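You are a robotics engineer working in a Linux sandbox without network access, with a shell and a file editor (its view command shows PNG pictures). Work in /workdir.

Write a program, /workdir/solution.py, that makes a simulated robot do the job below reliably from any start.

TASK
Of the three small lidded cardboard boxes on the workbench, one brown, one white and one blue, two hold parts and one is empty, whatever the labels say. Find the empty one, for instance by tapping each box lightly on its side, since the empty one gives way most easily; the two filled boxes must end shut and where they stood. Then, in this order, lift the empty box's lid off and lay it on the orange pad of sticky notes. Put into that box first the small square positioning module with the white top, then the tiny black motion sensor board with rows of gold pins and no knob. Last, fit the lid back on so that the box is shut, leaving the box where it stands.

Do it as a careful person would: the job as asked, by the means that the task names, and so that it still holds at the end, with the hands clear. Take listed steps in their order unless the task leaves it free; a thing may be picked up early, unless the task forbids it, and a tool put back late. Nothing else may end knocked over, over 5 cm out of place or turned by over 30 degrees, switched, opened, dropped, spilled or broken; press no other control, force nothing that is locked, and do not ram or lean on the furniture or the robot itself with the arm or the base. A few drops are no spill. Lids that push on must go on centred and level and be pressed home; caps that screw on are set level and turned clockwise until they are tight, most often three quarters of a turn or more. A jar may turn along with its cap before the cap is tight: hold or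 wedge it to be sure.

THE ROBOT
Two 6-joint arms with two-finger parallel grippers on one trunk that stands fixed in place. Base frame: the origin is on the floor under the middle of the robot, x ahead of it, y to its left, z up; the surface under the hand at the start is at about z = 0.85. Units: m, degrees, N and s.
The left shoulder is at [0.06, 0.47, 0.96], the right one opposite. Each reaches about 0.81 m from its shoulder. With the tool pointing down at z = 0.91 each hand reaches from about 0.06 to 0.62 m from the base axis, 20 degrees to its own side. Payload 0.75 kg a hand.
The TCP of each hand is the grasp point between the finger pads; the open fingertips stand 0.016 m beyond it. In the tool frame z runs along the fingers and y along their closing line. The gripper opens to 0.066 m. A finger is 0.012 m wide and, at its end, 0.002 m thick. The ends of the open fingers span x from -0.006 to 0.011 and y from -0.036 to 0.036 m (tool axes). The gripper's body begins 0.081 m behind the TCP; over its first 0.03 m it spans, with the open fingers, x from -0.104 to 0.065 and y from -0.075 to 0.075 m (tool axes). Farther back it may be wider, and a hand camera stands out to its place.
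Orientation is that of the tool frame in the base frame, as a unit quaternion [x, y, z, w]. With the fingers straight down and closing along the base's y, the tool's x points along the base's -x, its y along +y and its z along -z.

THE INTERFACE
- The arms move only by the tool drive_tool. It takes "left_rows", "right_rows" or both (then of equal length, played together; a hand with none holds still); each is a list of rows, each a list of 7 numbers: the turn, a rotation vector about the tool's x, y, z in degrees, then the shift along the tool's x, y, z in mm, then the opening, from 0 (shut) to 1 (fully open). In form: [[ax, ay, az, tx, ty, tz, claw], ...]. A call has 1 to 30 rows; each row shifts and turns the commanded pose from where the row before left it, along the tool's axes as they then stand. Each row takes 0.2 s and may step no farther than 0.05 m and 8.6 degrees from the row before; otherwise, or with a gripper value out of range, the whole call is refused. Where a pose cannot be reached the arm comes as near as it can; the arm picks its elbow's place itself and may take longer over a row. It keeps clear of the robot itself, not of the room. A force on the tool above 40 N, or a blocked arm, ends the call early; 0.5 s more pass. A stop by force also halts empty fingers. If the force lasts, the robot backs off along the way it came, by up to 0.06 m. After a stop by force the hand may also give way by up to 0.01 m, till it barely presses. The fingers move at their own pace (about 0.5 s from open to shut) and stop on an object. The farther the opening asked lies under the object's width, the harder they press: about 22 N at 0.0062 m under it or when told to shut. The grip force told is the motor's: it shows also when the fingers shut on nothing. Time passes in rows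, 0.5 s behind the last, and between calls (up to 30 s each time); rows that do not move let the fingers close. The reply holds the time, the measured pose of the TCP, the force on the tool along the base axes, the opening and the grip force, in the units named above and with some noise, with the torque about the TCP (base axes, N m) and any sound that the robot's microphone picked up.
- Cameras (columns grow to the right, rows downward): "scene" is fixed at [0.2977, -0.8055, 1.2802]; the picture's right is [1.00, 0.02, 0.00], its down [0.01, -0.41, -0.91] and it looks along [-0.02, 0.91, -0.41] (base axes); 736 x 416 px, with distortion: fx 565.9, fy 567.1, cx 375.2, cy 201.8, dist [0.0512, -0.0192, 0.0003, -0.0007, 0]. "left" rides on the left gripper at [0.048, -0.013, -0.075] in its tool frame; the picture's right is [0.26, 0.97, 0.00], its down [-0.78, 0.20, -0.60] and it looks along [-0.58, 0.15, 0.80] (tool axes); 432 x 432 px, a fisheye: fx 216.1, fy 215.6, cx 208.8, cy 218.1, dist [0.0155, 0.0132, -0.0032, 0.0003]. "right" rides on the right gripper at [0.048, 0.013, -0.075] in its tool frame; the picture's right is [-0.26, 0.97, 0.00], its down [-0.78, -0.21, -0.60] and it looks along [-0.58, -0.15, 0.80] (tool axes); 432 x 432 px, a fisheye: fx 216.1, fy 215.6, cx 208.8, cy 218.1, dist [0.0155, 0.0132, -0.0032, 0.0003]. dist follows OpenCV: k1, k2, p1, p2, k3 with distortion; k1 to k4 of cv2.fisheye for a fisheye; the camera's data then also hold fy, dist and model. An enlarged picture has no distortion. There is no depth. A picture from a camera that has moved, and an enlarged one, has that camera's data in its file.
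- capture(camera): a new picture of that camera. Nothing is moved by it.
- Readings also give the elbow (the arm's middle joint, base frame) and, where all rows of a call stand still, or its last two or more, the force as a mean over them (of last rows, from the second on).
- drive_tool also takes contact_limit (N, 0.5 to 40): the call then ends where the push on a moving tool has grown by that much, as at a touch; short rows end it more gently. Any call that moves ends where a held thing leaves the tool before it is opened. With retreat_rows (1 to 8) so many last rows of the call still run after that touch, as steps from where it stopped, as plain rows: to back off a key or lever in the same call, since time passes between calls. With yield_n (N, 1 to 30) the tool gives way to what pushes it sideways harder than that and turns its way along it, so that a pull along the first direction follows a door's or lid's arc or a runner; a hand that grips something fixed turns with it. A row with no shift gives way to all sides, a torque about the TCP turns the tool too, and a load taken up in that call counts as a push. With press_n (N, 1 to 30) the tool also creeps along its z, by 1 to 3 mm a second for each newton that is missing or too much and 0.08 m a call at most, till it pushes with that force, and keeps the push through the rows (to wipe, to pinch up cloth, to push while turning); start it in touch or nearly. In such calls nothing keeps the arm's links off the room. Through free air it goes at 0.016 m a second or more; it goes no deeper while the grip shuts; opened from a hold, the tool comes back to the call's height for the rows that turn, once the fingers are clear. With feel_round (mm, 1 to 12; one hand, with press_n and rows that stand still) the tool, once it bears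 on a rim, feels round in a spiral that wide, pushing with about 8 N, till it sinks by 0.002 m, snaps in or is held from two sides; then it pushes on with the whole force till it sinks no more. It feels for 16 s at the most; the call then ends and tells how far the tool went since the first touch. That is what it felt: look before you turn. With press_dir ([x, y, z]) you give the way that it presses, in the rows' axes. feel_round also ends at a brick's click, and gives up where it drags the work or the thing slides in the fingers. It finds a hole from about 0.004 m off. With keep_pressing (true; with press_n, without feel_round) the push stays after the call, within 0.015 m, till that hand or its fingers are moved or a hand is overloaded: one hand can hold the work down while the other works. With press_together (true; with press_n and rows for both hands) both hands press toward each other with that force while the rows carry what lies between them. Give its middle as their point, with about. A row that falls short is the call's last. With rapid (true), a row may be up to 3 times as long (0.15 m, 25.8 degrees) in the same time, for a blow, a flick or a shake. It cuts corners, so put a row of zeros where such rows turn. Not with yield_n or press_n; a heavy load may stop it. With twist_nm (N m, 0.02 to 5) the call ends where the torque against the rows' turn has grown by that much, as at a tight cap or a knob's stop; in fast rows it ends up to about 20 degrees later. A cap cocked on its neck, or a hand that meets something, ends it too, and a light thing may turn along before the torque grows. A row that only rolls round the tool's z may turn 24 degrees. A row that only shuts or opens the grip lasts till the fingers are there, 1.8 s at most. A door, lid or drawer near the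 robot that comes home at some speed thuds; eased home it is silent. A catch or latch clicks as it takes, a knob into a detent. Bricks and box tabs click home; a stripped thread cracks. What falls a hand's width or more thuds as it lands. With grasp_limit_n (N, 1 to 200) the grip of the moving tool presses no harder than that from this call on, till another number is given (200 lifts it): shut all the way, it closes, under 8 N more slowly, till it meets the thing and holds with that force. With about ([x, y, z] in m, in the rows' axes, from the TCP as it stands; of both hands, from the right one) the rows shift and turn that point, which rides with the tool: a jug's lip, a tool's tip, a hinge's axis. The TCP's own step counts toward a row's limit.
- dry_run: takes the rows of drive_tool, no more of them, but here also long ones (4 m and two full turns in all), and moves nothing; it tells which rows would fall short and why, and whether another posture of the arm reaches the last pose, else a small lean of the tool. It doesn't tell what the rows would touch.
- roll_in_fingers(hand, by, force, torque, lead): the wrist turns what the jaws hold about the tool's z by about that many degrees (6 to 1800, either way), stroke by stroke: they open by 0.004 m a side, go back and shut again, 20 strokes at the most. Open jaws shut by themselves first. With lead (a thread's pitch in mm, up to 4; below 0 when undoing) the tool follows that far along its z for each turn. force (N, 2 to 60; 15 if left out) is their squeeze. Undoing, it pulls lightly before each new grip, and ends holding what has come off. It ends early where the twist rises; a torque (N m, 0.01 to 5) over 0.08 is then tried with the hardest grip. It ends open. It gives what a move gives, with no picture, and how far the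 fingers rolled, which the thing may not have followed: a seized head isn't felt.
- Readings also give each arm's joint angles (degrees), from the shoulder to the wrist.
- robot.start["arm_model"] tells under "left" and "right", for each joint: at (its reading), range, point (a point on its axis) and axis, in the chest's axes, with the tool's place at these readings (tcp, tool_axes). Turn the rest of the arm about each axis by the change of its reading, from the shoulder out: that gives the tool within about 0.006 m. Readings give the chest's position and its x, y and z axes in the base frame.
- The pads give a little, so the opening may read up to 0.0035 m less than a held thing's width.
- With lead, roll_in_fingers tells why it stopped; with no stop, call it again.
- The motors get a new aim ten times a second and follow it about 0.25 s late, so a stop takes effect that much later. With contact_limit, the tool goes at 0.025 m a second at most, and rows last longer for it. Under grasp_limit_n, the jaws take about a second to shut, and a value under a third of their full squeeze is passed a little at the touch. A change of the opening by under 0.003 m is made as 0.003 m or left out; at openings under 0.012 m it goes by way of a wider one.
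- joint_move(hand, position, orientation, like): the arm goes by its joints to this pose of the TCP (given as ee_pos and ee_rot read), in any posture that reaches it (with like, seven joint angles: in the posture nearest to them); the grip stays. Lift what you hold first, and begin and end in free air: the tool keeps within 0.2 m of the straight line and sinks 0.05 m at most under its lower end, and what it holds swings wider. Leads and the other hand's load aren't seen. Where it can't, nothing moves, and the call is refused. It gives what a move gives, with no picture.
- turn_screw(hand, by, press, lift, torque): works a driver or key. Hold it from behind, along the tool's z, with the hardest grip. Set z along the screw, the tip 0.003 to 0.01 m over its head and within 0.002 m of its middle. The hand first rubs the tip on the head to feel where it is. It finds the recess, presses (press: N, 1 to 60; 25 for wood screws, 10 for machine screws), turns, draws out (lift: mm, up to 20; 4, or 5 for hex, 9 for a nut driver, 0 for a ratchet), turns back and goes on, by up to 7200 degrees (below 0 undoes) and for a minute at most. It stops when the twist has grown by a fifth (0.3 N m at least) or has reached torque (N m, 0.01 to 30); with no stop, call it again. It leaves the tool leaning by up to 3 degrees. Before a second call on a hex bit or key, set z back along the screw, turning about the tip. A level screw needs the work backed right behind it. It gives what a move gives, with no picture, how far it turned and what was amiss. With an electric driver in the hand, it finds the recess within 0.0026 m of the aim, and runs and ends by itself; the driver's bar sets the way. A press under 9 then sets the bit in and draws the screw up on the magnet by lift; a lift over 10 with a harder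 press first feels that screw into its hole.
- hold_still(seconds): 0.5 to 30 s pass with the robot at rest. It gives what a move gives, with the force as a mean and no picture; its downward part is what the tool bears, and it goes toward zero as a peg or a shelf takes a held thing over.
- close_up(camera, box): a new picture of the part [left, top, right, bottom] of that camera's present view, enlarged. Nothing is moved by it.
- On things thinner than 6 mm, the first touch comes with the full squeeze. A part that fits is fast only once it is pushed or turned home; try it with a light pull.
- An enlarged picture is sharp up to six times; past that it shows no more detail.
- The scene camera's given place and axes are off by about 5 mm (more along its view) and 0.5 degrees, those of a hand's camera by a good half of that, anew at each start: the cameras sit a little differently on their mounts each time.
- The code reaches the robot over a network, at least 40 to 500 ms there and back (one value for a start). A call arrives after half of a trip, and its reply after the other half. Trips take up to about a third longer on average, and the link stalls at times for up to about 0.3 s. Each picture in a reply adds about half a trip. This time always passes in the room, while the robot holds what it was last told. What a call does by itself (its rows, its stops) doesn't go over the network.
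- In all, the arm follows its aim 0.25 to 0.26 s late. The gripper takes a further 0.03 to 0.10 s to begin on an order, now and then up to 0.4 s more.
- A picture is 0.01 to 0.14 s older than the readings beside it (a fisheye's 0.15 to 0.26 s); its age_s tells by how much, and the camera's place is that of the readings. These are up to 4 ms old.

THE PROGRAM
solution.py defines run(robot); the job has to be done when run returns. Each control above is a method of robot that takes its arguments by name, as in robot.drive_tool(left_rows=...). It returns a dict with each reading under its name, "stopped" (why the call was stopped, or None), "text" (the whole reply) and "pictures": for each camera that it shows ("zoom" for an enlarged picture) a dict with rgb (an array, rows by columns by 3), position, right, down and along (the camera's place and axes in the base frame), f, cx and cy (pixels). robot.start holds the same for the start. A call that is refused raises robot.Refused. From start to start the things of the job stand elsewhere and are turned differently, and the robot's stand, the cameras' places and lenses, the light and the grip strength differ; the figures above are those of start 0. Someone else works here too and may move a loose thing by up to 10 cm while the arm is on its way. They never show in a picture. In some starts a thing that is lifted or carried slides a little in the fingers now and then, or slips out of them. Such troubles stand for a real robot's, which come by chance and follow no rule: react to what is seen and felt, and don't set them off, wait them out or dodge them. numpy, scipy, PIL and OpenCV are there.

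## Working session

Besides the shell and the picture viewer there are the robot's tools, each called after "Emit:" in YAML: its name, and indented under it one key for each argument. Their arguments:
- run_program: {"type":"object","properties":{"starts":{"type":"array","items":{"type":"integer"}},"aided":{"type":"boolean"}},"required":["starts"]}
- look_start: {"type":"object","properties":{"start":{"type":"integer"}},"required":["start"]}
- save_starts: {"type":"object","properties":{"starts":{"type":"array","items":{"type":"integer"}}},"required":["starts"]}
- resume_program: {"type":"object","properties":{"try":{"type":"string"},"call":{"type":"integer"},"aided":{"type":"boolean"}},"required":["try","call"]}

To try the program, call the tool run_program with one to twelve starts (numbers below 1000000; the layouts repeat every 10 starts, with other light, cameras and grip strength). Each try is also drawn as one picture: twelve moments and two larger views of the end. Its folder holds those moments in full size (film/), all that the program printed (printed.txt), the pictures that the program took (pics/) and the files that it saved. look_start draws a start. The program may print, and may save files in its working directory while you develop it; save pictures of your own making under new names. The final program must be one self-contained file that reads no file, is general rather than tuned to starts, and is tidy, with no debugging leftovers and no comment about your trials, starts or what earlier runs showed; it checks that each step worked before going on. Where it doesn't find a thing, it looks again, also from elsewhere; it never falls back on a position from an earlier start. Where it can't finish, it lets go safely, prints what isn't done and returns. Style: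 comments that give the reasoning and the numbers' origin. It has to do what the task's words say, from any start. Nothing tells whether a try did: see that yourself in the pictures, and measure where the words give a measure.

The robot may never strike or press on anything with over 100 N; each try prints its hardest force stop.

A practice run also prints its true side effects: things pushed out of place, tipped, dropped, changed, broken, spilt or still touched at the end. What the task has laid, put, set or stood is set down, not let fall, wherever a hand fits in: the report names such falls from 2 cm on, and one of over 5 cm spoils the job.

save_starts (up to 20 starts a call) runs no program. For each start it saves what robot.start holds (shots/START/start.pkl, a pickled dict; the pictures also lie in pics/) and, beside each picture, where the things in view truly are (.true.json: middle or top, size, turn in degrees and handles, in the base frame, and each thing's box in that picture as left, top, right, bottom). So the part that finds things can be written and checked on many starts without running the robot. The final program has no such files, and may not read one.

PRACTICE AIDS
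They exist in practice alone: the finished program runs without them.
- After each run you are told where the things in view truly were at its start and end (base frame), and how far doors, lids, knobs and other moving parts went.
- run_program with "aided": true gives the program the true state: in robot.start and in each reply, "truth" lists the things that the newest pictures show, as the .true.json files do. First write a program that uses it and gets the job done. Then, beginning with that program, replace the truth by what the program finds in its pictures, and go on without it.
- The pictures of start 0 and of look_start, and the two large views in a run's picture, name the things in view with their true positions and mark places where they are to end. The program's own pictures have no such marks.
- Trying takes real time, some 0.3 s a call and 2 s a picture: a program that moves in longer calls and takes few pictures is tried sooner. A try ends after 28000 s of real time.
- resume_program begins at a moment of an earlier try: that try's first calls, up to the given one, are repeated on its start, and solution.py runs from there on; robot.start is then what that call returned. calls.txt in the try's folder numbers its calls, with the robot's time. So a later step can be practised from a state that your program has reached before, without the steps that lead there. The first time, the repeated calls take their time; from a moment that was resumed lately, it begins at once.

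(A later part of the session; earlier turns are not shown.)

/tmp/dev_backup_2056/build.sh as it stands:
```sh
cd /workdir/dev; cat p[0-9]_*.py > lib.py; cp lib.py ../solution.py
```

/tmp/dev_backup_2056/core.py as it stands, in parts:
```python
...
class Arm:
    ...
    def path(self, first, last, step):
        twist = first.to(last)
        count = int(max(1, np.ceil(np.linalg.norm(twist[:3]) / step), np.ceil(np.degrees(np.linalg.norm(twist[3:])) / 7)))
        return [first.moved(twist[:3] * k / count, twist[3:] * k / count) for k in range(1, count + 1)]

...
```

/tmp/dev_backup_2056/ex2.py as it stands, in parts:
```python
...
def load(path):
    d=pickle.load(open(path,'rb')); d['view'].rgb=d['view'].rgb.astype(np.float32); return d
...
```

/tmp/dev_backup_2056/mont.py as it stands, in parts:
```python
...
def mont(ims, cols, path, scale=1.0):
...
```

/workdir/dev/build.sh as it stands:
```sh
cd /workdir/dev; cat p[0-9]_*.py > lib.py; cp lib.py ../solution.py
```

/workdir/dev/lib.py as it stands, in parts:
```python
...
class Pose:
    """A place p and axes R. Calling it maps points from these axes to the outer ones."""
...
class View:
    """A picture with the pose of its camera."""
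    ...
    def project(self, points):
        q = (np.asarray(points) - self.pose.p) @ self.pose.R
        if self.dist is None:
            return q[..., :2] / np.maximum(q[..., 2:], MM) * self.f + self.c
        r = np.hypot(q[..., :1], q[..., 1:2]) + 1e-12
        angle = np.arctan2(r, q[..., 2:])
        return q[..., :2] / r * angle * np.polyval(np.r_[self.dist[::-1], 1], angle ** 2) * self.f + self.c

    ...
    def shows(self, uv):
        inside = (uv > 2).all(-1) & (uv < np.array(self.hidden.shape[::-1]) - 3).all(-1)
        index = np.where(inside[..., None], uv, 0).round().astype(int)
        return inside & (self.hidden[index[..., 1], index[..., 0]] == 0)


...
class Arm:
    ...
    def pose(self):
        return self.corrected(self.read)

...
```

Emit:
run_program:
  starts: [200,201,202,203,204,205,206,207,208,209]

```text
start 200: the program ran to its end; ended at 405 s after 274 calls; force stops 0; side effects: none; picture: runs/056_start200/film.png
truly, at the start (base frame, m): box lid middle [0.43, -0.017, 0.869], turned -90.0 degrees; sticky notes middle [0.384, -0.257, 0.855], turned 122.0 degrees; positioning module middle [0.415, 0.071, 0.853], turned 20.0 degrees; parts box middle [0.43, -0.017, 0.861], turned -90.0 degrees; motion sensor board middle [0.426, -0.13, 0.856], turned 70.0 degrees; box lid middle [0.3, -0.017, 0.869], turned -90.0 degrees; box lid middle [0.33, 0.143, 0.869], turned -90.0 degrees; parts box middle [0.3, -0.017, 0.861], turned -90.0 degrees; parts box middle [0.33, 0.143, 0.861], turned -90.0 degrees; black lead middle [0.549, -0.033, 0.864]; servo plug middle [0.623, -0.186, 0.853], turned 0.0 degrees; encoder knob middle [0.559, 0.019, 0.875], turned to 0.0 degrees (shut 0.0, open 360.0); red lead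 middle [0.553, 0.145, 0.865]; display module middle [0.563, 0.066, 0.854], turned -88.0 degrees; rotary encoder middle [0.563, 0.019, 0.859], turned -87.0 degrees; servo lead middle [0.611, -0.068, 0.856]
truly, at the end (base frame, m): box lid middle [0.429, -0.018, 0.869], turned -90.0 degrees; sticky notes middle [0.384, -0.257, 0.855], turned 122.0 degrees; positioning module middle [0.432, -0.035, 0.855], turned 1.0 degrees; parts box middle [0.43, -0.018, 0.861], turned -90.0 degrees; motion sensor board middle [0.43, -0.001, 0.858], turned 92.0 degrees; box lid middle [0.33, 0.143, 0.869], turned -90.0 degrees; parts box middle [0.33, 0.143, 0.861], turned -90.0 degrees; probe lead middle [0.592, 0.524, 0.857]; solder wire middle [0.588, -0.602, 0.876]; brass tip cleaner middle [0.61, -0.51, 0.863], turned -90.0 degrees; iron cord middle [0.601, -0.582, 0.857]; solder spool middle [0.62, -0.605, 0.888], turned to -0.0 degrees (shut 0.0, open 360.0); soldering iron middle [0.679, -0.425, 0.891], turned 0.0 degrees; solder reel stand middle [0.62, -0.605, 0.874], turned -90.0 degrees; probe lead middle [0.66, 0.495, 0.86]
truly, parts that move: encoder knob turns from 0 (shut) to 360 (open) degrees: 0 at the start, 0 to 0 on the way, 0 at the end; servo tester switch turns from -12 (shut) to 12 (open) degrees: -12 at the start, -12 to -12 on the way, -12 at the end; solder spool turns from 0 (shut) to 360 (open) degrees: -0 at the start, -0 to -0 on the way, -0 at the end
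The white box is empty.
Done: both parts are in the white box, and it is shut.

start 201: the program ran to its end; ended at 526 s after 350 calls; force stops 0; side effects: none; picture: runs/056_start201/film.png
truly, at the start (base frame, m): box lid middle [0.38, 0.039, 0.869], turned -90.0 degrees; sticky notes middle [0.293, -0.118, 0.855], turned 144.0 degrees; positioning module middle [0.432, 0.132, 0.853], turned -139.0 degrees; parts box middle [0.38, 0.039, 0.861], turned -90.0 degrees; motion sensor board middle [0.378, -0.123, 0.856], turned 39.0 degrees; box lid middle [0.28, 0.199, 0.869], turned -90.0 degrees; parts box middle [0.28, 0.199, 0.861], turned -90.0 degrees; box lid middle [0.25, 0.039, 0.869], turned -90.0 degrees; parts box middle [0.25, 0.039, 0.861], turned -90.0 degrees; red lead middle [0.503, 0.095, 0.865]; black lead middle [0.499, -0.083, 0.864]; encoder knob middle [0.509, -0.031, 0.875], turned to 0.0 degrees (shut 0.0, open 360.0); rotary encoder middle [0.513, -0.031, 0.859], turned -87.0 degrees; display module middle [0.513, 0.016, 0.854], turned -88.0 degrees; protective film middle [0.513, 0.012, 0.86], turned -88.0 degrees; servo lead middle [0.561, -0.118, 0.856]
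truly, at the end (base frame, m): box lid middle [0.379, 0.041, 0.869], turned -90.0 degrees; sticky notes middle [0.293, -0.118, 0.855], turned 144.0 degrees; positioning module middle [0.378, 0.03, 0.855], turned -180.0 degrees; parts box middle [0.379, 0.041, 0.861], turned -90.0 degrees; motion sensor board middle [0.379, 0.058, 0.858], turned 91.0 degrees; box lid middle [0.28, 0.199, 0.869], turned -90.0 degrees; parts box middle [0.28, 0.199, 0.861], turned -90.0 degrees; brass tip cleaner middle [0.56, -0.56, 0.863], turned -90.0 degrees; solder wire middle [0.538, -0.652, 0.876]; soldering iron middle [0.629, -0.475, 0.891], turned 0.0 degrees; iron cord middle [0.551, -0.632, 0.857]; solder spool middle [0.57, -0.655, 0.888], turned to -0.0 degrees (shut 0.0, open 360.0); solder reel stand middle [0.57, -0.655, 0.874], turned -90.0 degrees; header board middle [0.63, -0.345, 0.858], turned -90.0 degrees; servo plug middle [0.573, -0.236, 0.853], turned 0.0 degrees; iron rest middle [0.657, -0.475, 0.876], turned -90.0 degrees
truly, parts that move: encoder knob turns from 0 (shut) to 360 (open) degrees: 0 at the start, 0 to 0 on the way, 0 at the end; solder spool turns from 0 (shut) to 360 (open) degrees: -0 at the start, -0 to -0 on the way, -0 at the end; plus contact spring slides from 0 (shut) to 2 (open) mm: -0 at the start, -0 to -0 on the way, -0 at the end; servo tester switch turns from -12 (shut) to 12 (open) degrees: -12 at the start, -12 to -12 on the way, -12 at the end; servo tester dial turns from -90 (shut) to 90 (open) degrees: 0 at the start, 0 to 0 on the way, 0 at the end; meter dial turns from -60 (shut) to 60 (open) degrees: -60 at the start, -60 to -60 on the way, -60 at the end
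The white box is empty.
Done: both parts are in the white box, and it is shut.

start 202: the program ran to its end; ended at 508 s after 340 calls; force stops 0; side effects: none; picture: runs/056_start202/film.png
truly, at the start (base frame, m): 
truly, at the end (base frame, m): box lid middle [0.379, -0.04, 0.869], turned -91.0 degrees; sticky notes middle [0.312, -0.309, 0.855], turned 141.0 degrees; positioning module middle [0.381, -0.029, 0.855], turned 89.0 degrees; parts box middle [0.38, -0.039, 0.861], turned -91.0 degrees; motion sensor board middle [0.38, -0.051, 0.858], turned 88.0 degrees; probe lead middle [0.542, 0.524, 0.857]; brass tip cleaner middle [0.56, -0.51, 0.863], turned -90.0 degrees; solder wire middle [0.538, -0.602, 0.876]; iron cord middle [0.551, -0.582, 0.857]; solder spool middle [0.57, -0.605, 0.888], turned to -0.0 degrees (shut 0.0, open 360.0); box lid middle [0.28, 0.121, 0.869], turned -90.0 degrees; soldering iron middle [0.629, -0.425, 0.891], turned 0.0 degrees; parts box middle [0.28, 0.121, 0.861], turned -90.0 degrees; solder reel stand middle [0.57, -0.605, 0.874], turned -90.0 degrees; probe lead middle [0.61, 0.495, 0.86]; test probe middle [0.615, 0.365, 0.857], turned -90.0 degrees
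truly, parts that move: solder spool turns from 0 (shut) to 360 (open) degrees: -0 at the start, -0 to -0 on the way, -0 at the end; servo tester switch turns from -12 (shut) to 12 (open) degrees: -12 at the start, -12 to -12 on the way, -12 at the end; servo tester dial turns from -90 (shut) to 90 (open) degrees: 0 at the start, 0 to 0 on the way, 0 at the end; encoder knob turns from 0 (shut) to 360 (open) degrees: 0 at the start, 0 to 0 on the way, 0 at the end
The white box is empty.
Done: both parts are in the white box, and it is shut.

start 203: the program ran to its end; ended at 542 s after 342 calls; force stops 0; side effects: none; picture: runs/056_start203/film.png
truly, at the start (base frame, m): box lid middle [0.38, 0.044, 0.869], turned -90.0 degrees; sticky notes middle [0.256, -0.132, 0.855], turned -22.0 degrees; positioning module middle [0.328, 0.102, 0.853], turned 42.0 degrees; parts box middle [0.38, 0.044, 0.861], turned -90.0 degrees; motion sensor board middle [0.392, -0.116, 0.856], turned -65.0 degrees; box lid middle [0.25, 0.044, 0.869], turned -90.0 degrees; box lid middle [0.28, 0.204, 0.869], turned -90.0 degrees; parts box middle [0.25, 0.044, 0.861], turned -90.0 degrees; parts box middle [0.28, 0.204, 0.861], turned -90.0 degrees; black lead middle [0.499, -0.083, 0.864]; encoder knob middle [0.509, -0.031, 0.875], turned to 0.0 degrees (shut 0.0, open 360.0); rotary encoder middle [0.513, -0.031, 0.859], turned -87.0 degrees; red lead middle [0.503, 0.095, 0.865]; charger board middle [0.516, -0.01, 0.854], turned -89.0 degrees; protective film middle [0.513, 0.012, 0.86], turned -88.0 degrees; display module middle [0.513, 0.016, 0.854], turned -88.0 degrees
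truly, at the end (base frame, m): box lid middle [0.379, 0.043, 0.869], turned -90.0 degrees; sticky notes middle [0.256, -0.132, 0.855], turned -22.0 degrees; positioning module middle [0.379, 0.054, 0.855], turned 0.0 degrees; parts box middle [0.379, 0.043, 0.861], turned -90.0 degrees; box lid middle [0.28, 0.204, 0.869], turned -90.0 degrees; parts box middle [0.28, 0.204, 0.861], turned -90.0 degrees; probe lead middle [0.542, 0.474, 0.857]; brass tip cleaner middle [0.56, -0.56, 0.863], turned -90.0 degrees; solder wire middle [0.538, -0.652, 0.876]; soldering iron middle [0.629, -0.475, 0.891], turned 0.0 degrees; iron cord middle [0.552, -0.632, 0.857]; probe lead middle [0.61, 0.445, 0.86]; solder spool middle [0.57, -0.655, 0.888], turned to -0.0 degrees (shut 0.0, open 360.0); solder reel stand middle [0.57, -0.655, 0.874], turned -90.0 degrees; test probe middle [0.615, 0.315, 0.857], turned -90.0 degrees; header board middle [0.63, -0.345, 0.858], turned -90.0 degrees
truly, parts that move: encoder knob turns from 0 (shut) to 360 (open) degrees: 0 at the start, 0 to 0 on the way, 0 at the end; solder spool turns from 0 (shut) to 360 (open) degrees: -0 at the start, -0 to -0 on the way, -0 at the end; servo tester switch turns from -12 (shut) to 12 (open) degrees: -12 at the start, -12 to -12 on the way, -12 at the end; servo tester dial turns from -90 (shut) to 90 (open) degrees: 0 at the start, 0 to 0 on the way, 0 at the end; meter dial turns from -60 (shut) to 60 (open) degrees: -60 at the start, -60 to -60 on the way, -60 at the end
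The white box is empty.
Trouble: the positioning module is not where it was expected.
Done: both parts are in the white box, and it is shut.

start 204: the program ran to its end; ended at 365 s after 237 calls; force stops 0; side effects: none; picture: runs/056_start204/film.png
truly, at the start (base frame, m): 
truly, at the end (base frame, m): box lid middle [0.378, 0.112, 0.869], turned -90.0 degrees; sticky notes middle [0.315, -0.007, 0.855], turned -66.0 degrees; positioning module middle [0.379, 0.101, 0.855], turned -180.0 degrees; parts box middle [0.379, 0.111, 0.861], turned -90.0 degrees; motion sensor board middle [0.377, 0.125, 0.858], turned -91.0 degrees; box lid middle [0.28, 0.271, 0.869], turned -90.0 degrees; parts box middle [0.28, 0.271, 0.861], turned -90.0 degrees; probe lead middle [0.542, 0.424, 0.857]; brass tip cleaner middle [0.56, -0.61, 0.863], turned -90.0 degrees; soldering iron middle [0.629, -0.525, 0.891], turned 0.0 degrees; probe lead middle [0.61, 0.395, 0.86]; box lid middle [0.25, 0.111, 0.869], turned -90.0 degrees; parts box middle [0.25, 0.111, 0.861], turned -90.0 degrees; header board middle [0.63, -0.395, 0.858], turned -90.0 degrees; iron cord middle [0.552, -0.682, 0.857]; solder spool middle [0.57, -0.705, 0.888], turned to -0.0 degrees (shut 0.0, open 360.0)
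truly, parts that move: solder spool turns from 0 (shut) to 360 (open) degrees: -0 at the start, -0 to -0 on the way, -0 at the end
The white box is empty.
Done: both parts are in the white box, and it is shut.

start 205: the program ran to its end; ended at 689 s after 409 calls; force stops 0; side effects: none; picture: runs/056_start205/film.png
truly, at the start (base frame, m): box lid middle [0.38, -0.055, 0.869], turned -90.0 degrees; sticky notes middle [0.239, -0.156, 0.855], turned -21.0 degrees; positioning module middle [0.329, 0.006, 0.853], turned 70.0 degrees; parts box middle [0.38, -0.055, 0.861], turned -90.0 degrees; motion sensor board middle [0.421, -0.284, 0.856], turned -56.0 degrees; box lid middle [0.28, 0.105, 0.869], turned -90.0 degrees; parts box middle [0.28, 0.105, 0.861], turned -90.0 degrees; box lid middle [0.25, -0.055, 0.869], turned -90.0 degrees; parts box middle [0.25, -0.055, 0.861], turned -90.0 degrees; encoder knob middle [0.509, 0.019, 0.875], turned to 0.0 degrees (shut 0.0, open 360.0); black lead middle [0.499, -0.033, 0.864]; rotary encoder middle [0.513, 0.019, 0.859], turned -87.0 degrees; protective film middle [0.513, 0.062, 0.86], turned -88.0 degrees; display module middle [0.513, 0.066, 0.854], turned -88.0 degrees; red lead middle [0.503, 0.145, 0.865]; charger board middle [0.516, 0.04, 0.854], turned -89.0 degrees
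truly, at the end (base frame, m): box lid middle [0.381, -0.059, 0.869], turned -88.0 degrees; sticky notes middle [0.239, -0.156, 0.855], turned -21.0 degrees; positioning module middle [0.381, -0.067, 0.855], turned 91.0 degrees; parts box middle [0.381, -0.058, 0.861], turned -88.0 degrees; brass tip cleaner middle [0.56, -0.51, 0.863], turned -90.0 degrees; solder wire middle [0.538, -0.602, 0.876]; iron cord middle [0.552, -0.582, 0.857]; solder spool middle [0.57, -0.605, 0.888], turned to -0.0 degrees (shut 0.0, open 360.0); soldering iron middle [0.629, -0.425, 0.891], turned 0.0 degrees; solder reel stand middle [0.57, -0.605, 0.874], turned -90.0 degrees; box lid middle [0.28, 0.105, 0.869], turned -90.0 degrees; parts box middle [0.28, 0.105, 0.861], turned -90.0 degrees; red lead middle [0.503, 0.145, 0.865]; iron rest middle [0.657, -0.425, 0.876], turned -90.0 degrees; header board middle [0.63, -0.295, 0.858], turned -90.0 degrees; box lid middle [0.25, -0.055, 0.869], turned -90.0 degrees
truly, parts that move: encoder knob turns from 0 (shut) to 360 (open) degrees: 0 at the start, 0 to 0 on the way, 0 at the end; servo tester switch turns from -12 (shut) to 12 (open) degrees: -12 at the start, -12 to -12 on the way, -12 at the end; servo tester dial turns from -90 (shut) to 90 (open) degrees: 0 at the start, 0 to 0 on the way, 0 at the end; solder spool turns from 0 (shut) to 360 (open) degrees: -0 at the start, -0 to -0 on the way, -0 at the end; meter dial turns from -60 (shut) to 60 (open) degrees: -60 at the start, -60 to -60 on the way, -60 at the end
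The white box is empty.
Trouble: the motion sensor board is not where it was expected.
Trouble: the white lid does not sit right on the white box.
Done: both parts are in the white box, and it is shut.

start 206: the program ran to its end; ended at 427 s after 258 calls; force stops 0; side effects: none; picture: runs/056_start206/film.png
truly, at the start (base frame, m): box lid middle [0.38, 0.191, 0.869], turned -90.0 degrees; sticky notes middle [0.305, 0.008, 0.855], turned -172.0 degrees; positioning module middle [0.421, 0.283, 0.853], turned -79.0 degrees; parts box middle [0.38, 0.191, 0.861], turned -90.0 degrees; motion sensor board middle [0.407, 0.111, 0.856], turned 137.0 degrees; box lid middle [0.25, 0.191, 0.869], turned -90.0 degrees; parts box middle [0.25, 0.191, 0.861], turned -90.0 degrees; encoder knob middle [0.509, -0.031, 0.875], turned to 0.0 degrees (shut 0.0, open 360.0); black lead middle [0.499, -0.083, 0.864]; box lid middle [0.28, 0.351, 0.869], turned -90.0 degrees; rotary encoder middle [0.513, -0.031, 0.859], turned -87.0 degrees; protective film middle [0.513, 0.012, 0.86], turned -88.0 degrees; display module middle [0.513, 0.016, 0.854], turned -88.0 degrees; red lead middle [0.503, 0.095, 0.865]; charger board middle [0.516, -0.01, 0.854], turned -89.0 degrees; parts box middle [0.28, 0.351, 0.861], turned -90.0 degrees
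truly, at the end (base frame, m): box lid middle [0.38, 0.189, 0.869], turned -90.0 degrees; sticky notes middle [0.305, 0.008, 0.855], turned -172.0 degrees; positioning module middle [0.379, 0.18, 0.855], turned -90.0 degrees; parts box middle [0.381, 0.188, 0.861], turned -90.0 degrees; motion sensor board middle [0.382, 0.203, 0.858], turned 180.0 degrees; box lid middle [0.28, 0.351, 0.869], turned -90.0 degrees; parts box middle [0.28, 0.351, 0.861], turned -90.0 degrees; box lid middle [0.25, 0.191, 0.869], turned -90.0 degrees; parts box middle [0.25, 0.191, 0.861], turned -90.0 degrees; probe lead middle [0.542, 0.474, 0.857]; brass tip cleaner middle [0.56, -0.56, 0.863], turned -90.0 degrees; soldering iron middle [0.629, -0.475, 0.891], turned 0.0 degrees; iron cord middle [0.551, -0.632, 0.857]; probe lead middle [0.61, 0.445, 0.86]; solder spool middle [0.57, -0.655, 0.888], turned to -0.0 degrees (shut 0.0, open 360.0); solder reel stand middle [0.57, -0.655, 0.874], turned -90.0 degrees
truly, parts that move: encoder knob turns from 0 (shut) to 360 (open) degrees: 0 at the start, 0 to 0 on the way, 0 at the end; meter dial turns from -60 (shut) to 60 (open) degrees: -60 at the start, -60 to -60 on the way, -60 at the end; solder spool turns from 0 (shut) to 360 (open) degrees: -0 at the start, -0 to -0 on the way, -0 at the end
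The white box is empty.
Done: both parts are in the white box, and it is shut.

start 207: the program ran to its end; ended at 792 s after 387 calls; force stops 0; side effects: none; picture: runs/056_start207/film.png
truly, at the start (base frame, m): box lid middle [0.38, 0.237, 0.869], turned -90.0 degrees; sticky notes middle [0.238, -0.037, 0.855], turned -9.0 degrees; positioning module middle [0.447, 0.289, 0.853], turned 129.0 degrees; parts box middle [0.38, 0.237, 0.861], turned -90.0 degrees; motion sensor board middle [0.431, 0.107, 0.856], turned -39.0 degrees; brass tip cleaner middle [0.56, -0.51, 0.863], turned -90.0 degrees; solder wire middle [0.538, -0.602, 0.876]; iron cord middle [0.552, -0.582, 0.857]; solder spool middle [0.57, -0.605, 0.888], turned to -0.0 degrees (shut 0.0, open 360.0); soldering iron middle [0.629, -0.425, 0.891], turned 0.0 degrees; box lid middle [0.28, 0.397, 0.869], turned -90.0 degrees; parts box middle [0.28, 0.397, 0.861], turned -90.0 degrees; solder reel stand middle [0.57, -0.605, 0.874], turned -90.0 degrees; box lid middle [0.25, 0.237, 0.869], turned -90.0 degrees; iron rest middle [0.657, -0.425, 0.876], turned -90.0 degrees; parts box middle [0.25, 0.237, 0.861], turned -90.0 degrees
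truly, at the end (base frame, m): box lid middle [0.386, 0.235, 0.869], turned -90.0 degrees; sticky notes middle [0.238, -0.037, 0.855], turned -9.0 degrees; parts box middle [0.387, 0.235, 0.861], turned -90.0 degrees; box lid middle [0.28, 0.397, 0.869], turned -90.0 degrees; parts box middle [0.28, 0.397, 0.861], turned -90.0 degrees; box lid middle [0.25, 0.237, 0.869], turned -90.0 degrees; parts box middle [0.25, 0.237, 0.861], turned -90.0 degrees; probe lead middle [0.542, 0.524, 0.857]; brass tip cleaner middle [0.56, -0.51, 0.863], turned -90.0 degrees; solder wire middle [0.538, -0.602, 0.876]; iron cord middle [0.552, -0.582, 0.857]; solder spool middle [0.57, -0.605, 0.888], turned to -0.0 degrees (shut 0.0, open 360.0); soldering iron middle [0.629, -0.425, 0.891], turned 0.0 degrees; solder reel stand middle [0.57, -0.605, 0.874], turned -90.0 degrees; probe lead middle [0.61, 0.495, 0.86]; test probe middle [0.615, 0.365, 0.857], turned -90.0 degrees
truly, parts that move: solder spool turns from 0 (shut) to 360 (open) degrees: -0 at the start, -0 to -0 on the way, -0 at the end; servo tester switch turns from -12 (shut) to 12 (open) degrees: -12 at the start, -12 to -12 on the way, -12 at the end; servo tester dial turns from -90 (shut) to 90 (open) degrees: 0 at the start, 0 to 0 on the way, 0 at the end; encoder knob turns from 0 (shut) to 360 (open) degrees: 0 at the start, 0 to 0 on the way, 0 at the end
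The white box is empty.
Trouble: the left arm was stopped: stopped in row 7 (left hand): the held thing left the tool; the commanded pose is now the measured one.
Done: both parts are in the white box, and it is shut.

start 208: the program ran to its end; ended at 548 s after 341 calls; force stops 0; side effects: none; picture: runs/056_start208/film.png
truly, at the start (base frame, m): 
truly, at the end (base frame, m): box lid middle [0.38, 0.195, 0.869], turned -90.0 degrees; sticky notes middle [0.293, 0.091, 0.855], turned -40.0 degrees; positioning module middle [0.374, 0.205, 0.855], turned 93.0 degrees; parts box middle [0.381, 0.195, 0.861], turned -90.0 degrees; motion sensor board middle [0.382, 0.18, 0.858], turned -89.0 degrees; box lid middle [0.28, 0.355, 0.869], turned -90.0 degrees; parts box middle [0.28, 0.355, 0.861], turned -90.0 degrees; box lid middle [0.25, 0.195, 0.869], turned -90.0 degrees; parts box middle [0.25, 0.195, 0.861], turned -90.0 degrees; probe lead middle [0.542, 0.474, 0.857]; brass tip cleaner middle [0.56, -0.56, 0.863], turned -90.0 degrees; solder wire middle [0.538, -0.652, 0.876]; soldering iron middle [0.629, -0.475, 0.891], turned 0.0 degrees; iron cord middle [0.551, -0.632, 0.857]; probe lead middle [0.61, 0.445, 0.86]; solder spool middle [0.57, -0.655, 0.888], turned to -0.0 degrees (shut 0.0, open 360.0)
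truly, parts that move: solder spool turns from 0 (shut) to 360 (open) degrees: -0 at the start, -0 to -0 on the way, -0 at the end; encoder knob turns from 0 (shut) to 360 (open) degrees: 0 at the start, 0 to 0 on the way, 0 at the end; servo tester switch turns from -12 (shut) to 12 (open) degrees: -12 at the start, -12 to -12 on the way, -12 at the end; servo tester dial turns from -90 (shut) to 90 (open) degrees: 0 at the start, 0 to 0 on the way, 0 at the end; minus contact spring slides from 0 (shut) to 2 (open) mm: -0 at the start, -0 to -0 on the way, -0 at the end
The white box is empty.
Trouble: the white lid does not sit right on the pad of sticky notes.
Trouble: the motion sensor board is not where it was expected.
Done: both parts are in the white box, and it is shut.

start 209: the program ran to its end; ended at 3758 s after 2161 calls; force stops 0; side effects: none; picture: runs/056_start209/film.png
truly, at the start (base frame, m): box lid middle [0.38, -0.19, 0.869], turned -90.0 degrees; sticky notes middle [0.239, -0.439, 0.855], turned -57.0 degrees; positioning module middle [0.434, -0.073, 0.853], turned 37.0 degrees; parts box middle [0.38, -0.19, 0.861], turned -90.0 degrees; motion sensor board middle [0.351, -0.277, 0.856], turned 148.0 degrees; probe lead middle [0.542, 0.424, 0.857]; box lid middle [0.25, -0.19, 0.869], turned -90.0 degrees; parts box middle [0.25, -0.19, 0.861], turned -90.0 degrees; probe lead middle [0.61, 0.395, 0.86]; meter dial middle [0.69, 0.45, 0.89], turned to -60.0 degrees (shut -60.0, open 60.0); hot plate switch middle [0.641, 0.647, 0.877], turned to -12.0 degrees (shut -12.0, open 12.0); test probe middle [0.615, 0.265, 0.857], turned -90.0 degrees; multimeter middle [0.696, 0.45, 0.873], turned -90.0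 degrees; soldering iron middle [0.629, -0.525, 0.891], turned 0.0 degrees; header board middle [0.63, -0.395, 0.858], turned -90.0 degrees; black lead middle [0.499, -0.133, 0.864]
truly, at the end (base frame, m): box lid middle [0.38, -0.19, 0.869], turned -90.0 degrees; sticky notes middle [0.239, -0.439, 0.855], turned -57.0 degrees; positioning module middle [0.434, -0.073, 0.853], turned 37.0 degrees; parts box middle [0.38, -0.19, 0.861], turned -90.0 degrees; motion sensor board middle [0.351, -0.277, 0.856], turned 148.0 degrees; box lid middle [0.25, -0.19, 0.869], turned -90.0 degrees; probe lead middle [0.542, 0.424, 0.857]; parts box middle [0.25, -0.19, 0.861], turned -90.0 degrees; brass tip cleaner middle [0.56, -0.61, 0.863], turned -90.0 degrees; soldering iron middle [0.629, -0.525, 0.891], turned 0.0 degrees; probe lead middle [0.61, 0.395, 0.86]; header board middle [0.63, -0.395, 0.858], turned -90.0 degrees; iron cord middle [0.552, -0.682, 0.857]; solder spool middle [0.57, -0.705, 0.888], turned to -0.0 degrees (shut 0.0, open 360.0); test probe middle [0.615, 0.265, 0.857], turned -90.0 degrees; solder reel stand middle [0.57, -0.705, 0.874], turned -90.0 degrees
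truly, parts that move: meter dial turns from -60 (shut) to 60 (open) degrees: -60 at the start, -60 to -60 on the way, -60 at the end; hot plate switch turns from -12 (shut) to 12 (open) degrees: -12 at the start, -12 to -12 on the way, -12 at the end; servo tester switch turns from -12 (shut) to 12 (open) degrees: -12 at the start, -12 to -12 on the way, -12 at the end; servo tester dial turns from -90 (shut) to 90 (open) degrees: 0 at the start, 0 to 0 on the way, 0 at the end; solder spool turns from 0 (shut) to 360 (open) degrees: -0 at the start, -0 to -0 on the way, -0 at the end; encoder knob turns from 0 (shut) to 360 (open) degrees: 0 at the start, 0 to 0 on the way, 0 at the end; minus contact spring slides from 0 (shut) to 2 (open) mm: -0 at the start, -0 to -0 on the way, -0 at the end; servo horn turns from 0 (shut) to 90 (open) degrees: -0 at the start, -0 to -0 on the way, -0 at the end
Trouble: not found: pad of sticky notes.
Trouble: not found: pad of sticky notes.
Trouble: not found: pad of sticky notes.
Trouble: not found: pad of sticky notes.
Trouble: not found: pad of sticky notes.
Trouble: not found: pad of sticky notes.
Trouble: not found: pad of sticky notes.
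Trouble: not found: pad of sticky notes.
Trouble: not found: pad of sticky notes.
Trouble: not found: pad of sticky notes.
Trouble: not found: pad of sticky notes.
Trouble: not found: pad of sticky notes.
Giving up (no success in 12 tries). Not done: find the empty box and lay its lid on the pad; put the positioning module in; put the motion sensor board in; fit the lid back on.
```

```bash
cd /workdir/runs/056_start209 && ls && ls pics | wc -l && ls pics | head -30 && head -20 calls.txt | cut -c1-200; md5sum /workdir/solution.py; cat /workdir/dev/v.py; cat /workdir/dev/t40.py | head -60; cat /workdir/dev/p0_dev.py
```

```text
calls.txt
film
film.png
pics
printed.txt
solution.py
1082
000_left.json
000_left.png
000_right.json
000_right.png
000_scene.json
000_scene.png
008_zoom.json
008_zoom.png
009_zoom.json
009_zoom.png
015_left.json
015_left.png
016_zoom.json
016_zoom.png
021_zoom.json
021_zoom.png
027_zoom.json
027_zoom.png
033_zoom.json
033_zoom.png
034_zoom.json
034_zoom.png
038_right.json
038_right.png
039_zoom.json
039_zoom.png
043_zoom.json
043_zoom.png
047_zoom.json
047_zoom.png
1 1.3 s joint_move
2 2.5 s joint_move
3 4.8 s drive_tool
4 5.7 s drive_tool
5 6.7 s joint_move
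6 7.6 s joint_move
7 7.8 s close_up
8 8.2 s close_up
9 12.8 s drive_tool
10 13.7 s drive_tool
11 14.6 s drive_tool
12 15.5 s drive_tool
13 15.8 s capture
14 16.6 s close_up
15 25.2 s drive_tool
16 26.2 s drive_tool
17 27.1 s drive_tool
18 27.3 s close_up
19 30.2 s drive_tool
20 31.2 s drive_tool
ed162c9fdc8ffa3cbb462e8f396d8f91  /workdir/solution.py
import sys,glob,pickle; sys.path.insert(0,'/workdir/dev')
from lib import *; from mont import mont
def load(path):
    d,k=pickle.load(open(path,'rb')); un=lambda x: Pose(x[1],x[2]) if isinstance(x,tuple) and len(x)==3 and isinstance(x[0],str) else x
    v=View.__new__(View); v.__dict__.update({a:un(b) for a,b in d.items()}); v.rgb=v.rgb.astype(np.float32)
    return v,{a:un(b) for a,b in k.items()}
def im(path):
    v,k=load(path); i=v.rgb[...,::-1].astype(np.uint8).copy()
    cs,_=cv2.findContours(v.hidden,cv2.RETR_LIST,cv2.CHAIN_APPROX_NONE); cv2.drawContours(i,cs,-1,(0,255,0),1)
    cv2.putText(i,path.split('start')[-1].replace('/views','')[:-3],(3,14),0,.5,(0,0,255),1); return i
def files(run,*ns): return [f for n in ns for f in sorted(glob.glob(f'/workdir/runs/{run}*/views/{int(n):03d}_*' if n.isdigit() else f'/workdir/runs/{run}*/views/*{n}*'))]
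if __name__=='__main__':   # v.py cols scale run:n,n,...
    fs=[f for a in sys.argv[3:] for f in files(a.split(':')[0],*a.split(':')[1].split(','))]
    mont([im(f) for f in fs],int(sys.argv[1]),'/workdir/dev/m1.png',float(sys.argv[2]))
# best fit quality per look, by thing
import re,glob,collections,sys,numpy as np
Q=collections.defaultdict(list)
for run in [r for a in sys.argv[1:] for r in sorted(glob.glob('/workdir/runs/'+a+'*'))]:
    q=[];n=None
    try: L=open(run+'/log.txt').read().split('\n')
    except: continue
    for l in L:
        m=re.match(r'  view (\d+) (look|held|scan|wide)',l)
        if m: n,kind,q=int(m[1]),m[2],[]
        m=re.match(r'    fit .*> (\S+)$',l)
        if m: q.append(float(m[1]))
        m=re.match(r'(  note|regard) ([a-z ]+) (<|None)',l)
        if m and kind in('look','held') and q: Q[m[2],kind].append((max(q),m[3]=='<',run.split('/')[-1].replace('start','')+':%d'%n))
for k,v in sorted(Q.items()):
    ok=sorted(x for x in v if x[1]); no=sorted((x for x in v if not x[1]),reverse=True)
    print(k,len(ok),'low:',[(a,c) for a,_,c in ok[:4]],'| missed',len(no),[(a,c) for a,_,c in no[:5]])
import os, pickle, time as _time
import numpy as np
np.set_printoptions(precision=1, suppress=True, linewidth=200)
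_LOG = []
def _fmt(a):
    if type(a).__name__ == 'Pose': return f'<{a.p*1000} yaw {np.degrees(a.yaw):.1f} tilt {np.degrees(a.R[:2,2])}>'
    if isinstance(a, (float, np.floating)): return f'{a:.2f}'
    return str(a)
def log(*a):
    if 'runs' not in os.getcwd():
        if os.environ.get('LOG'): print(*map(_fmt, a))
        return
    if not _LOG: _LOG.append(open('log.txt', 'w'))
    print(*map(_fmt, a), file=_LOG[0], flush=True)
_KEPT = [0]
def keep(name, v, **k):
    if 'runs' not in os.getcwd(): return
    _KEPT[0] += 1
    d = dict(v.__dict__); d['rgb'] = v.rgb.astype(np.uint8)
    pack = lambda x: ('Pose', x.p, x.R) if type(x).__name__ == 'Pose' else x
    os.makedirs('views', exist_ok=True)
    pickle.dump(({a: pack(b) for a, b in d.items()}, {a: pack(b) for a, b in k.items()}), open(f'views/{_KEPT[0]:03d}_{name.replace(" ", "_")}.pk', 'wb'))
    log('  view', _KEPT[0], name)
```

View /workdir/runs/056_start209/film.png

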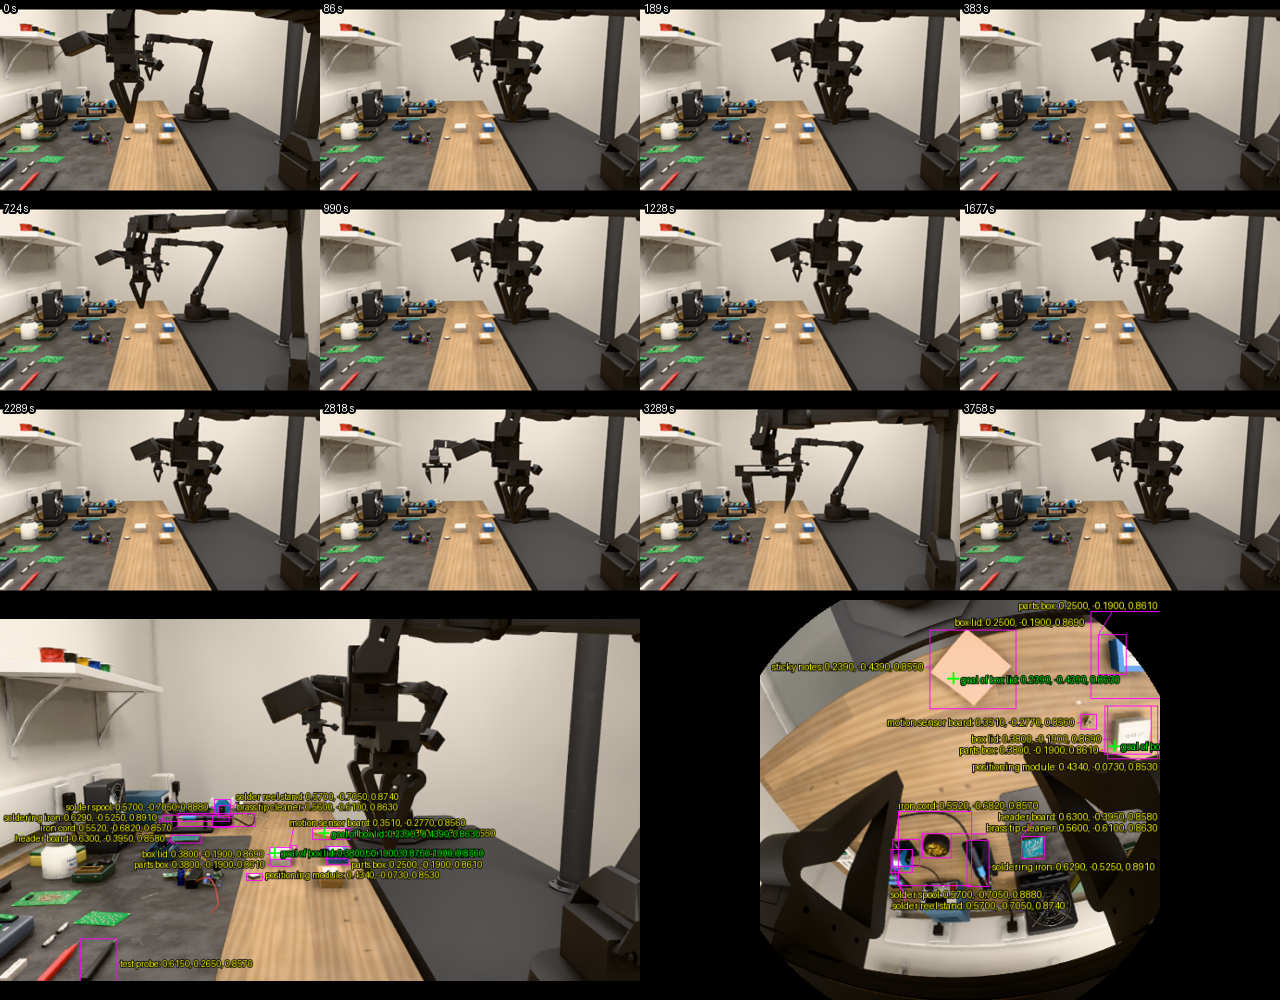

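```bash
cd /workdir/runs/056_start209 && cat pics/039_zoom.json | head -c 900; echo; ls pics | grep png | sed -n 1,70p | tr '\n' ' '; cat /workdir/dev/mont.py; cd /workdir/dev; sh build.sh >/dev/null; cp final_056.py ../solution.py
cat > t43.py <<'EOF'
import sys,glob,json; sys.path.insert(0,'/workdir/dev')
from lib import *; from mont import mont
def pic(f):
    d=json.load(open(f[:-4]+'.json')); d['rgb']=cv2.imread(f)[...,::-1]
    return View(d,Pose(d['position'],np.array([d['right'],d['down'],d['along']]).T))
if __name__=='__main__':
    ims=[]
    P=np.array([.239,-.439,.86])
    for f in sorted(glob.glob('/workdir/runs/056_start209/pics/*.png'),key=lambda f:int(f.split('/')[-1].split('_')[0]))[:140]:
        if 'scene' in f: continue
        v=pic(f)
        uv=v.project(P)
        if v.shows(uv) and (P-v.pose.p)@v.pose.R[:,2]>0:
            print(f.split('/')[-1],uv.round(),v.pose.p.round(3))
            i=v.rgb[...,::-1].astype(np.uint8).copy(); cv2.putText(i,f.split('/')[-1],(3,14),0,.5,(0,0,255),1); ims.append(i)
    mont(ims[:12],4,'/workdir/dev/m1.png',.8)
EOF
python3 t43.py
```

```text
{"position": [0.3283, -0.0687, 1.1294], "right": [0.256, 0.9662, 0.0302], "down": [0.7634, -0.2213, 0.6068], "along": [0.593, -0.1323, -0.7942], "f": 776.8, "cx": 551.7, "cy": 547.8, "age_s": 0.205}
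000_left.png 000_right.png 000_scene.png 008_zoom.png 009_zoom.png 015_left.png 016_zoom.png 021_zoom.png 027_zoom.png 033_zoom.png 034_zoom.png 038_right.png 039_zoom.png 043_zoom.png 047_zoom.png 058_left.png 059_zoom.png 060_zoom.png 062_zoom.png 063_zoom.png 064_zoom.png 065_zoom.png 074_right.png 075_zoom.png 076_zoom.png 077_zoom.png 078_zoom.png 080_zoom.png 081_zoom.png 082_zoom.png 083_zoom.png 084_zoom.png 093_left.png 1006_left.png 1013_right.png 1014_zoom.png 1015_zoom.png 1016_zoom.png 1017_zoom.png 101_right.png 1024_left.png 102_zoom.png 1031_right.png 1032_zoom.png 1039_left.png 1047_right.png 1048_zoom.png 1055_left.png 1056_zoom.png 1057_zoom.png 1064_right.png 1065_zoom.png 1072_left.png 1079_right.png 1080_zoom.png 1081_zoom.png 1082_zoom.png 1089_left.png 1090_zoom.png 1098_right.png 1099_zoom.png 1106_left.png 110_left.png 1113_right.png 1121_left.png 1129_right.png 1130_zoom.png 1137_left.png 1138_zoom.png 1146_right.png import cv2, numpy as np, sys
def mont(ims, cols, path, scale=1.0):
    h=max(i.shape[0] for i in ims); w=max(i.shape[1] for i in ims)
    rows=(len(ims)+cols-1)//cols
    M=np.zeros((rows*h,cols*w,3),np.uint8)
    for k,i in enumerate(ims):
        if i.ndim==2: i=cv2.cvtColor(i,cv2.COLOR_GRAY2BGR)
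        M[(k//cols)*h:(k//cols)*h+i.shape[0],(k%cols)*w:(k%cols)*w+i.shape[1]]=i
    if scale!=1: M=cv2.resize(M,None,fx=scale,fy=scale,interpolation=cv2.INTER_AREA if scale<1 else cv2.INTER_CUBIC)
    cv2.imwrite(path,M)
if __name__=='__main__':
    mont([cv2.imread(p) for p in sys.argv[4:]],int(sys.argv[2]),sys.argv[1],float(sys.argv[3]))
000_right.png [151.  69.] [ 0.3 -0.4  1.2]
077_zoom.png [ 47. 384.] [ 0.3 -0.1  1.1]
078_zoom.png [ 46. 376.] [ 0.3 -0.1  1.1]
101_right.png [42. 83.] [ 0.3 -0.2  1.1]
118_right.png [155.  24.] [ 0.3 -0.4  1.1]
129_left.png [ 93. 250.] [0.4 0.1 1.1]
150_left.png [106. 317.] [0.4 0.2 1.1]
168_left.png [110. 333.] [0.4 0.4 1.1]
176_right.png [314.  13.] [ 0.4 -0.4  1.1]
185_left.png [112. 343.] [0.4 0.6 1.1]
193_right.png [329. 138.] [ 0.4 -0.6  1.1]
202_left.png [ 57. 267.] [0.5 0.2 1.1]
219_left.png [ 82. 318.] [0.5 0.3 1.1]
239_left.png [ 89. 332.] [0.5 0.5 1.1]
250_right.png [381.  87.] [ 0.5 -0.5  1.1]
279_zoom.png [ 78. 364.] [ 0.3 -0.1  1.1]
296_right.png [44. 84.] [ 0.3 -0.2  1.1]
312_right.png [153.  23.] [ 0.3 -0.4  1.1]
321_left.png [ 92. 249.] [0.4 0.1 1.1]
341_left.png [104. 316.] [0.4 0.2 1.1]
361_left.png [110. 333.] [0.4 0.4 1.1]
369_right.png [313.  15.] [ 0.4 -0.4  1.1]
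378_left.png [113. 344.] [0.4 0.6 1.1]
385_right.png [329. 138.] [ 0.4 -0.6  1.1]
393_left.png [ 55. 267.] [0.5 0.2 1.1]
410_left.png [ 81. 318.] [0.5 0.3 1.1]
427_left.png [ 89. 332.] [0.5 0.5 1.1]
438_right.png [383.  88.] [ 0.5 -0.5  1.1]
467_zoom.png [ 74. 364.] [ 0.3 -0.1  1.1]
485_right.png [43. 83.] [ 0.3 -0.2  1.1]
500_right.png [154.  22.] [ 0.3 -0.4  1.1]
510_left.png [ 92. 249.] [0.4 0.1 1.1]
528_left.png [104. 316.] [0.4 0.2 1.1]
545_left.png [110. 333.] [0.4 0.4 1.1]
553_right.png [312.  14.] [ 0.4 -0.4  1.1]
561_left.png [113. 343.] [0.4 0.6 1.1]
568_right.png [329. 139.] [ 0.4 -0.6  1.1]
577_left.png [ 56. 268.] [0.5 0.2 1.1]
```

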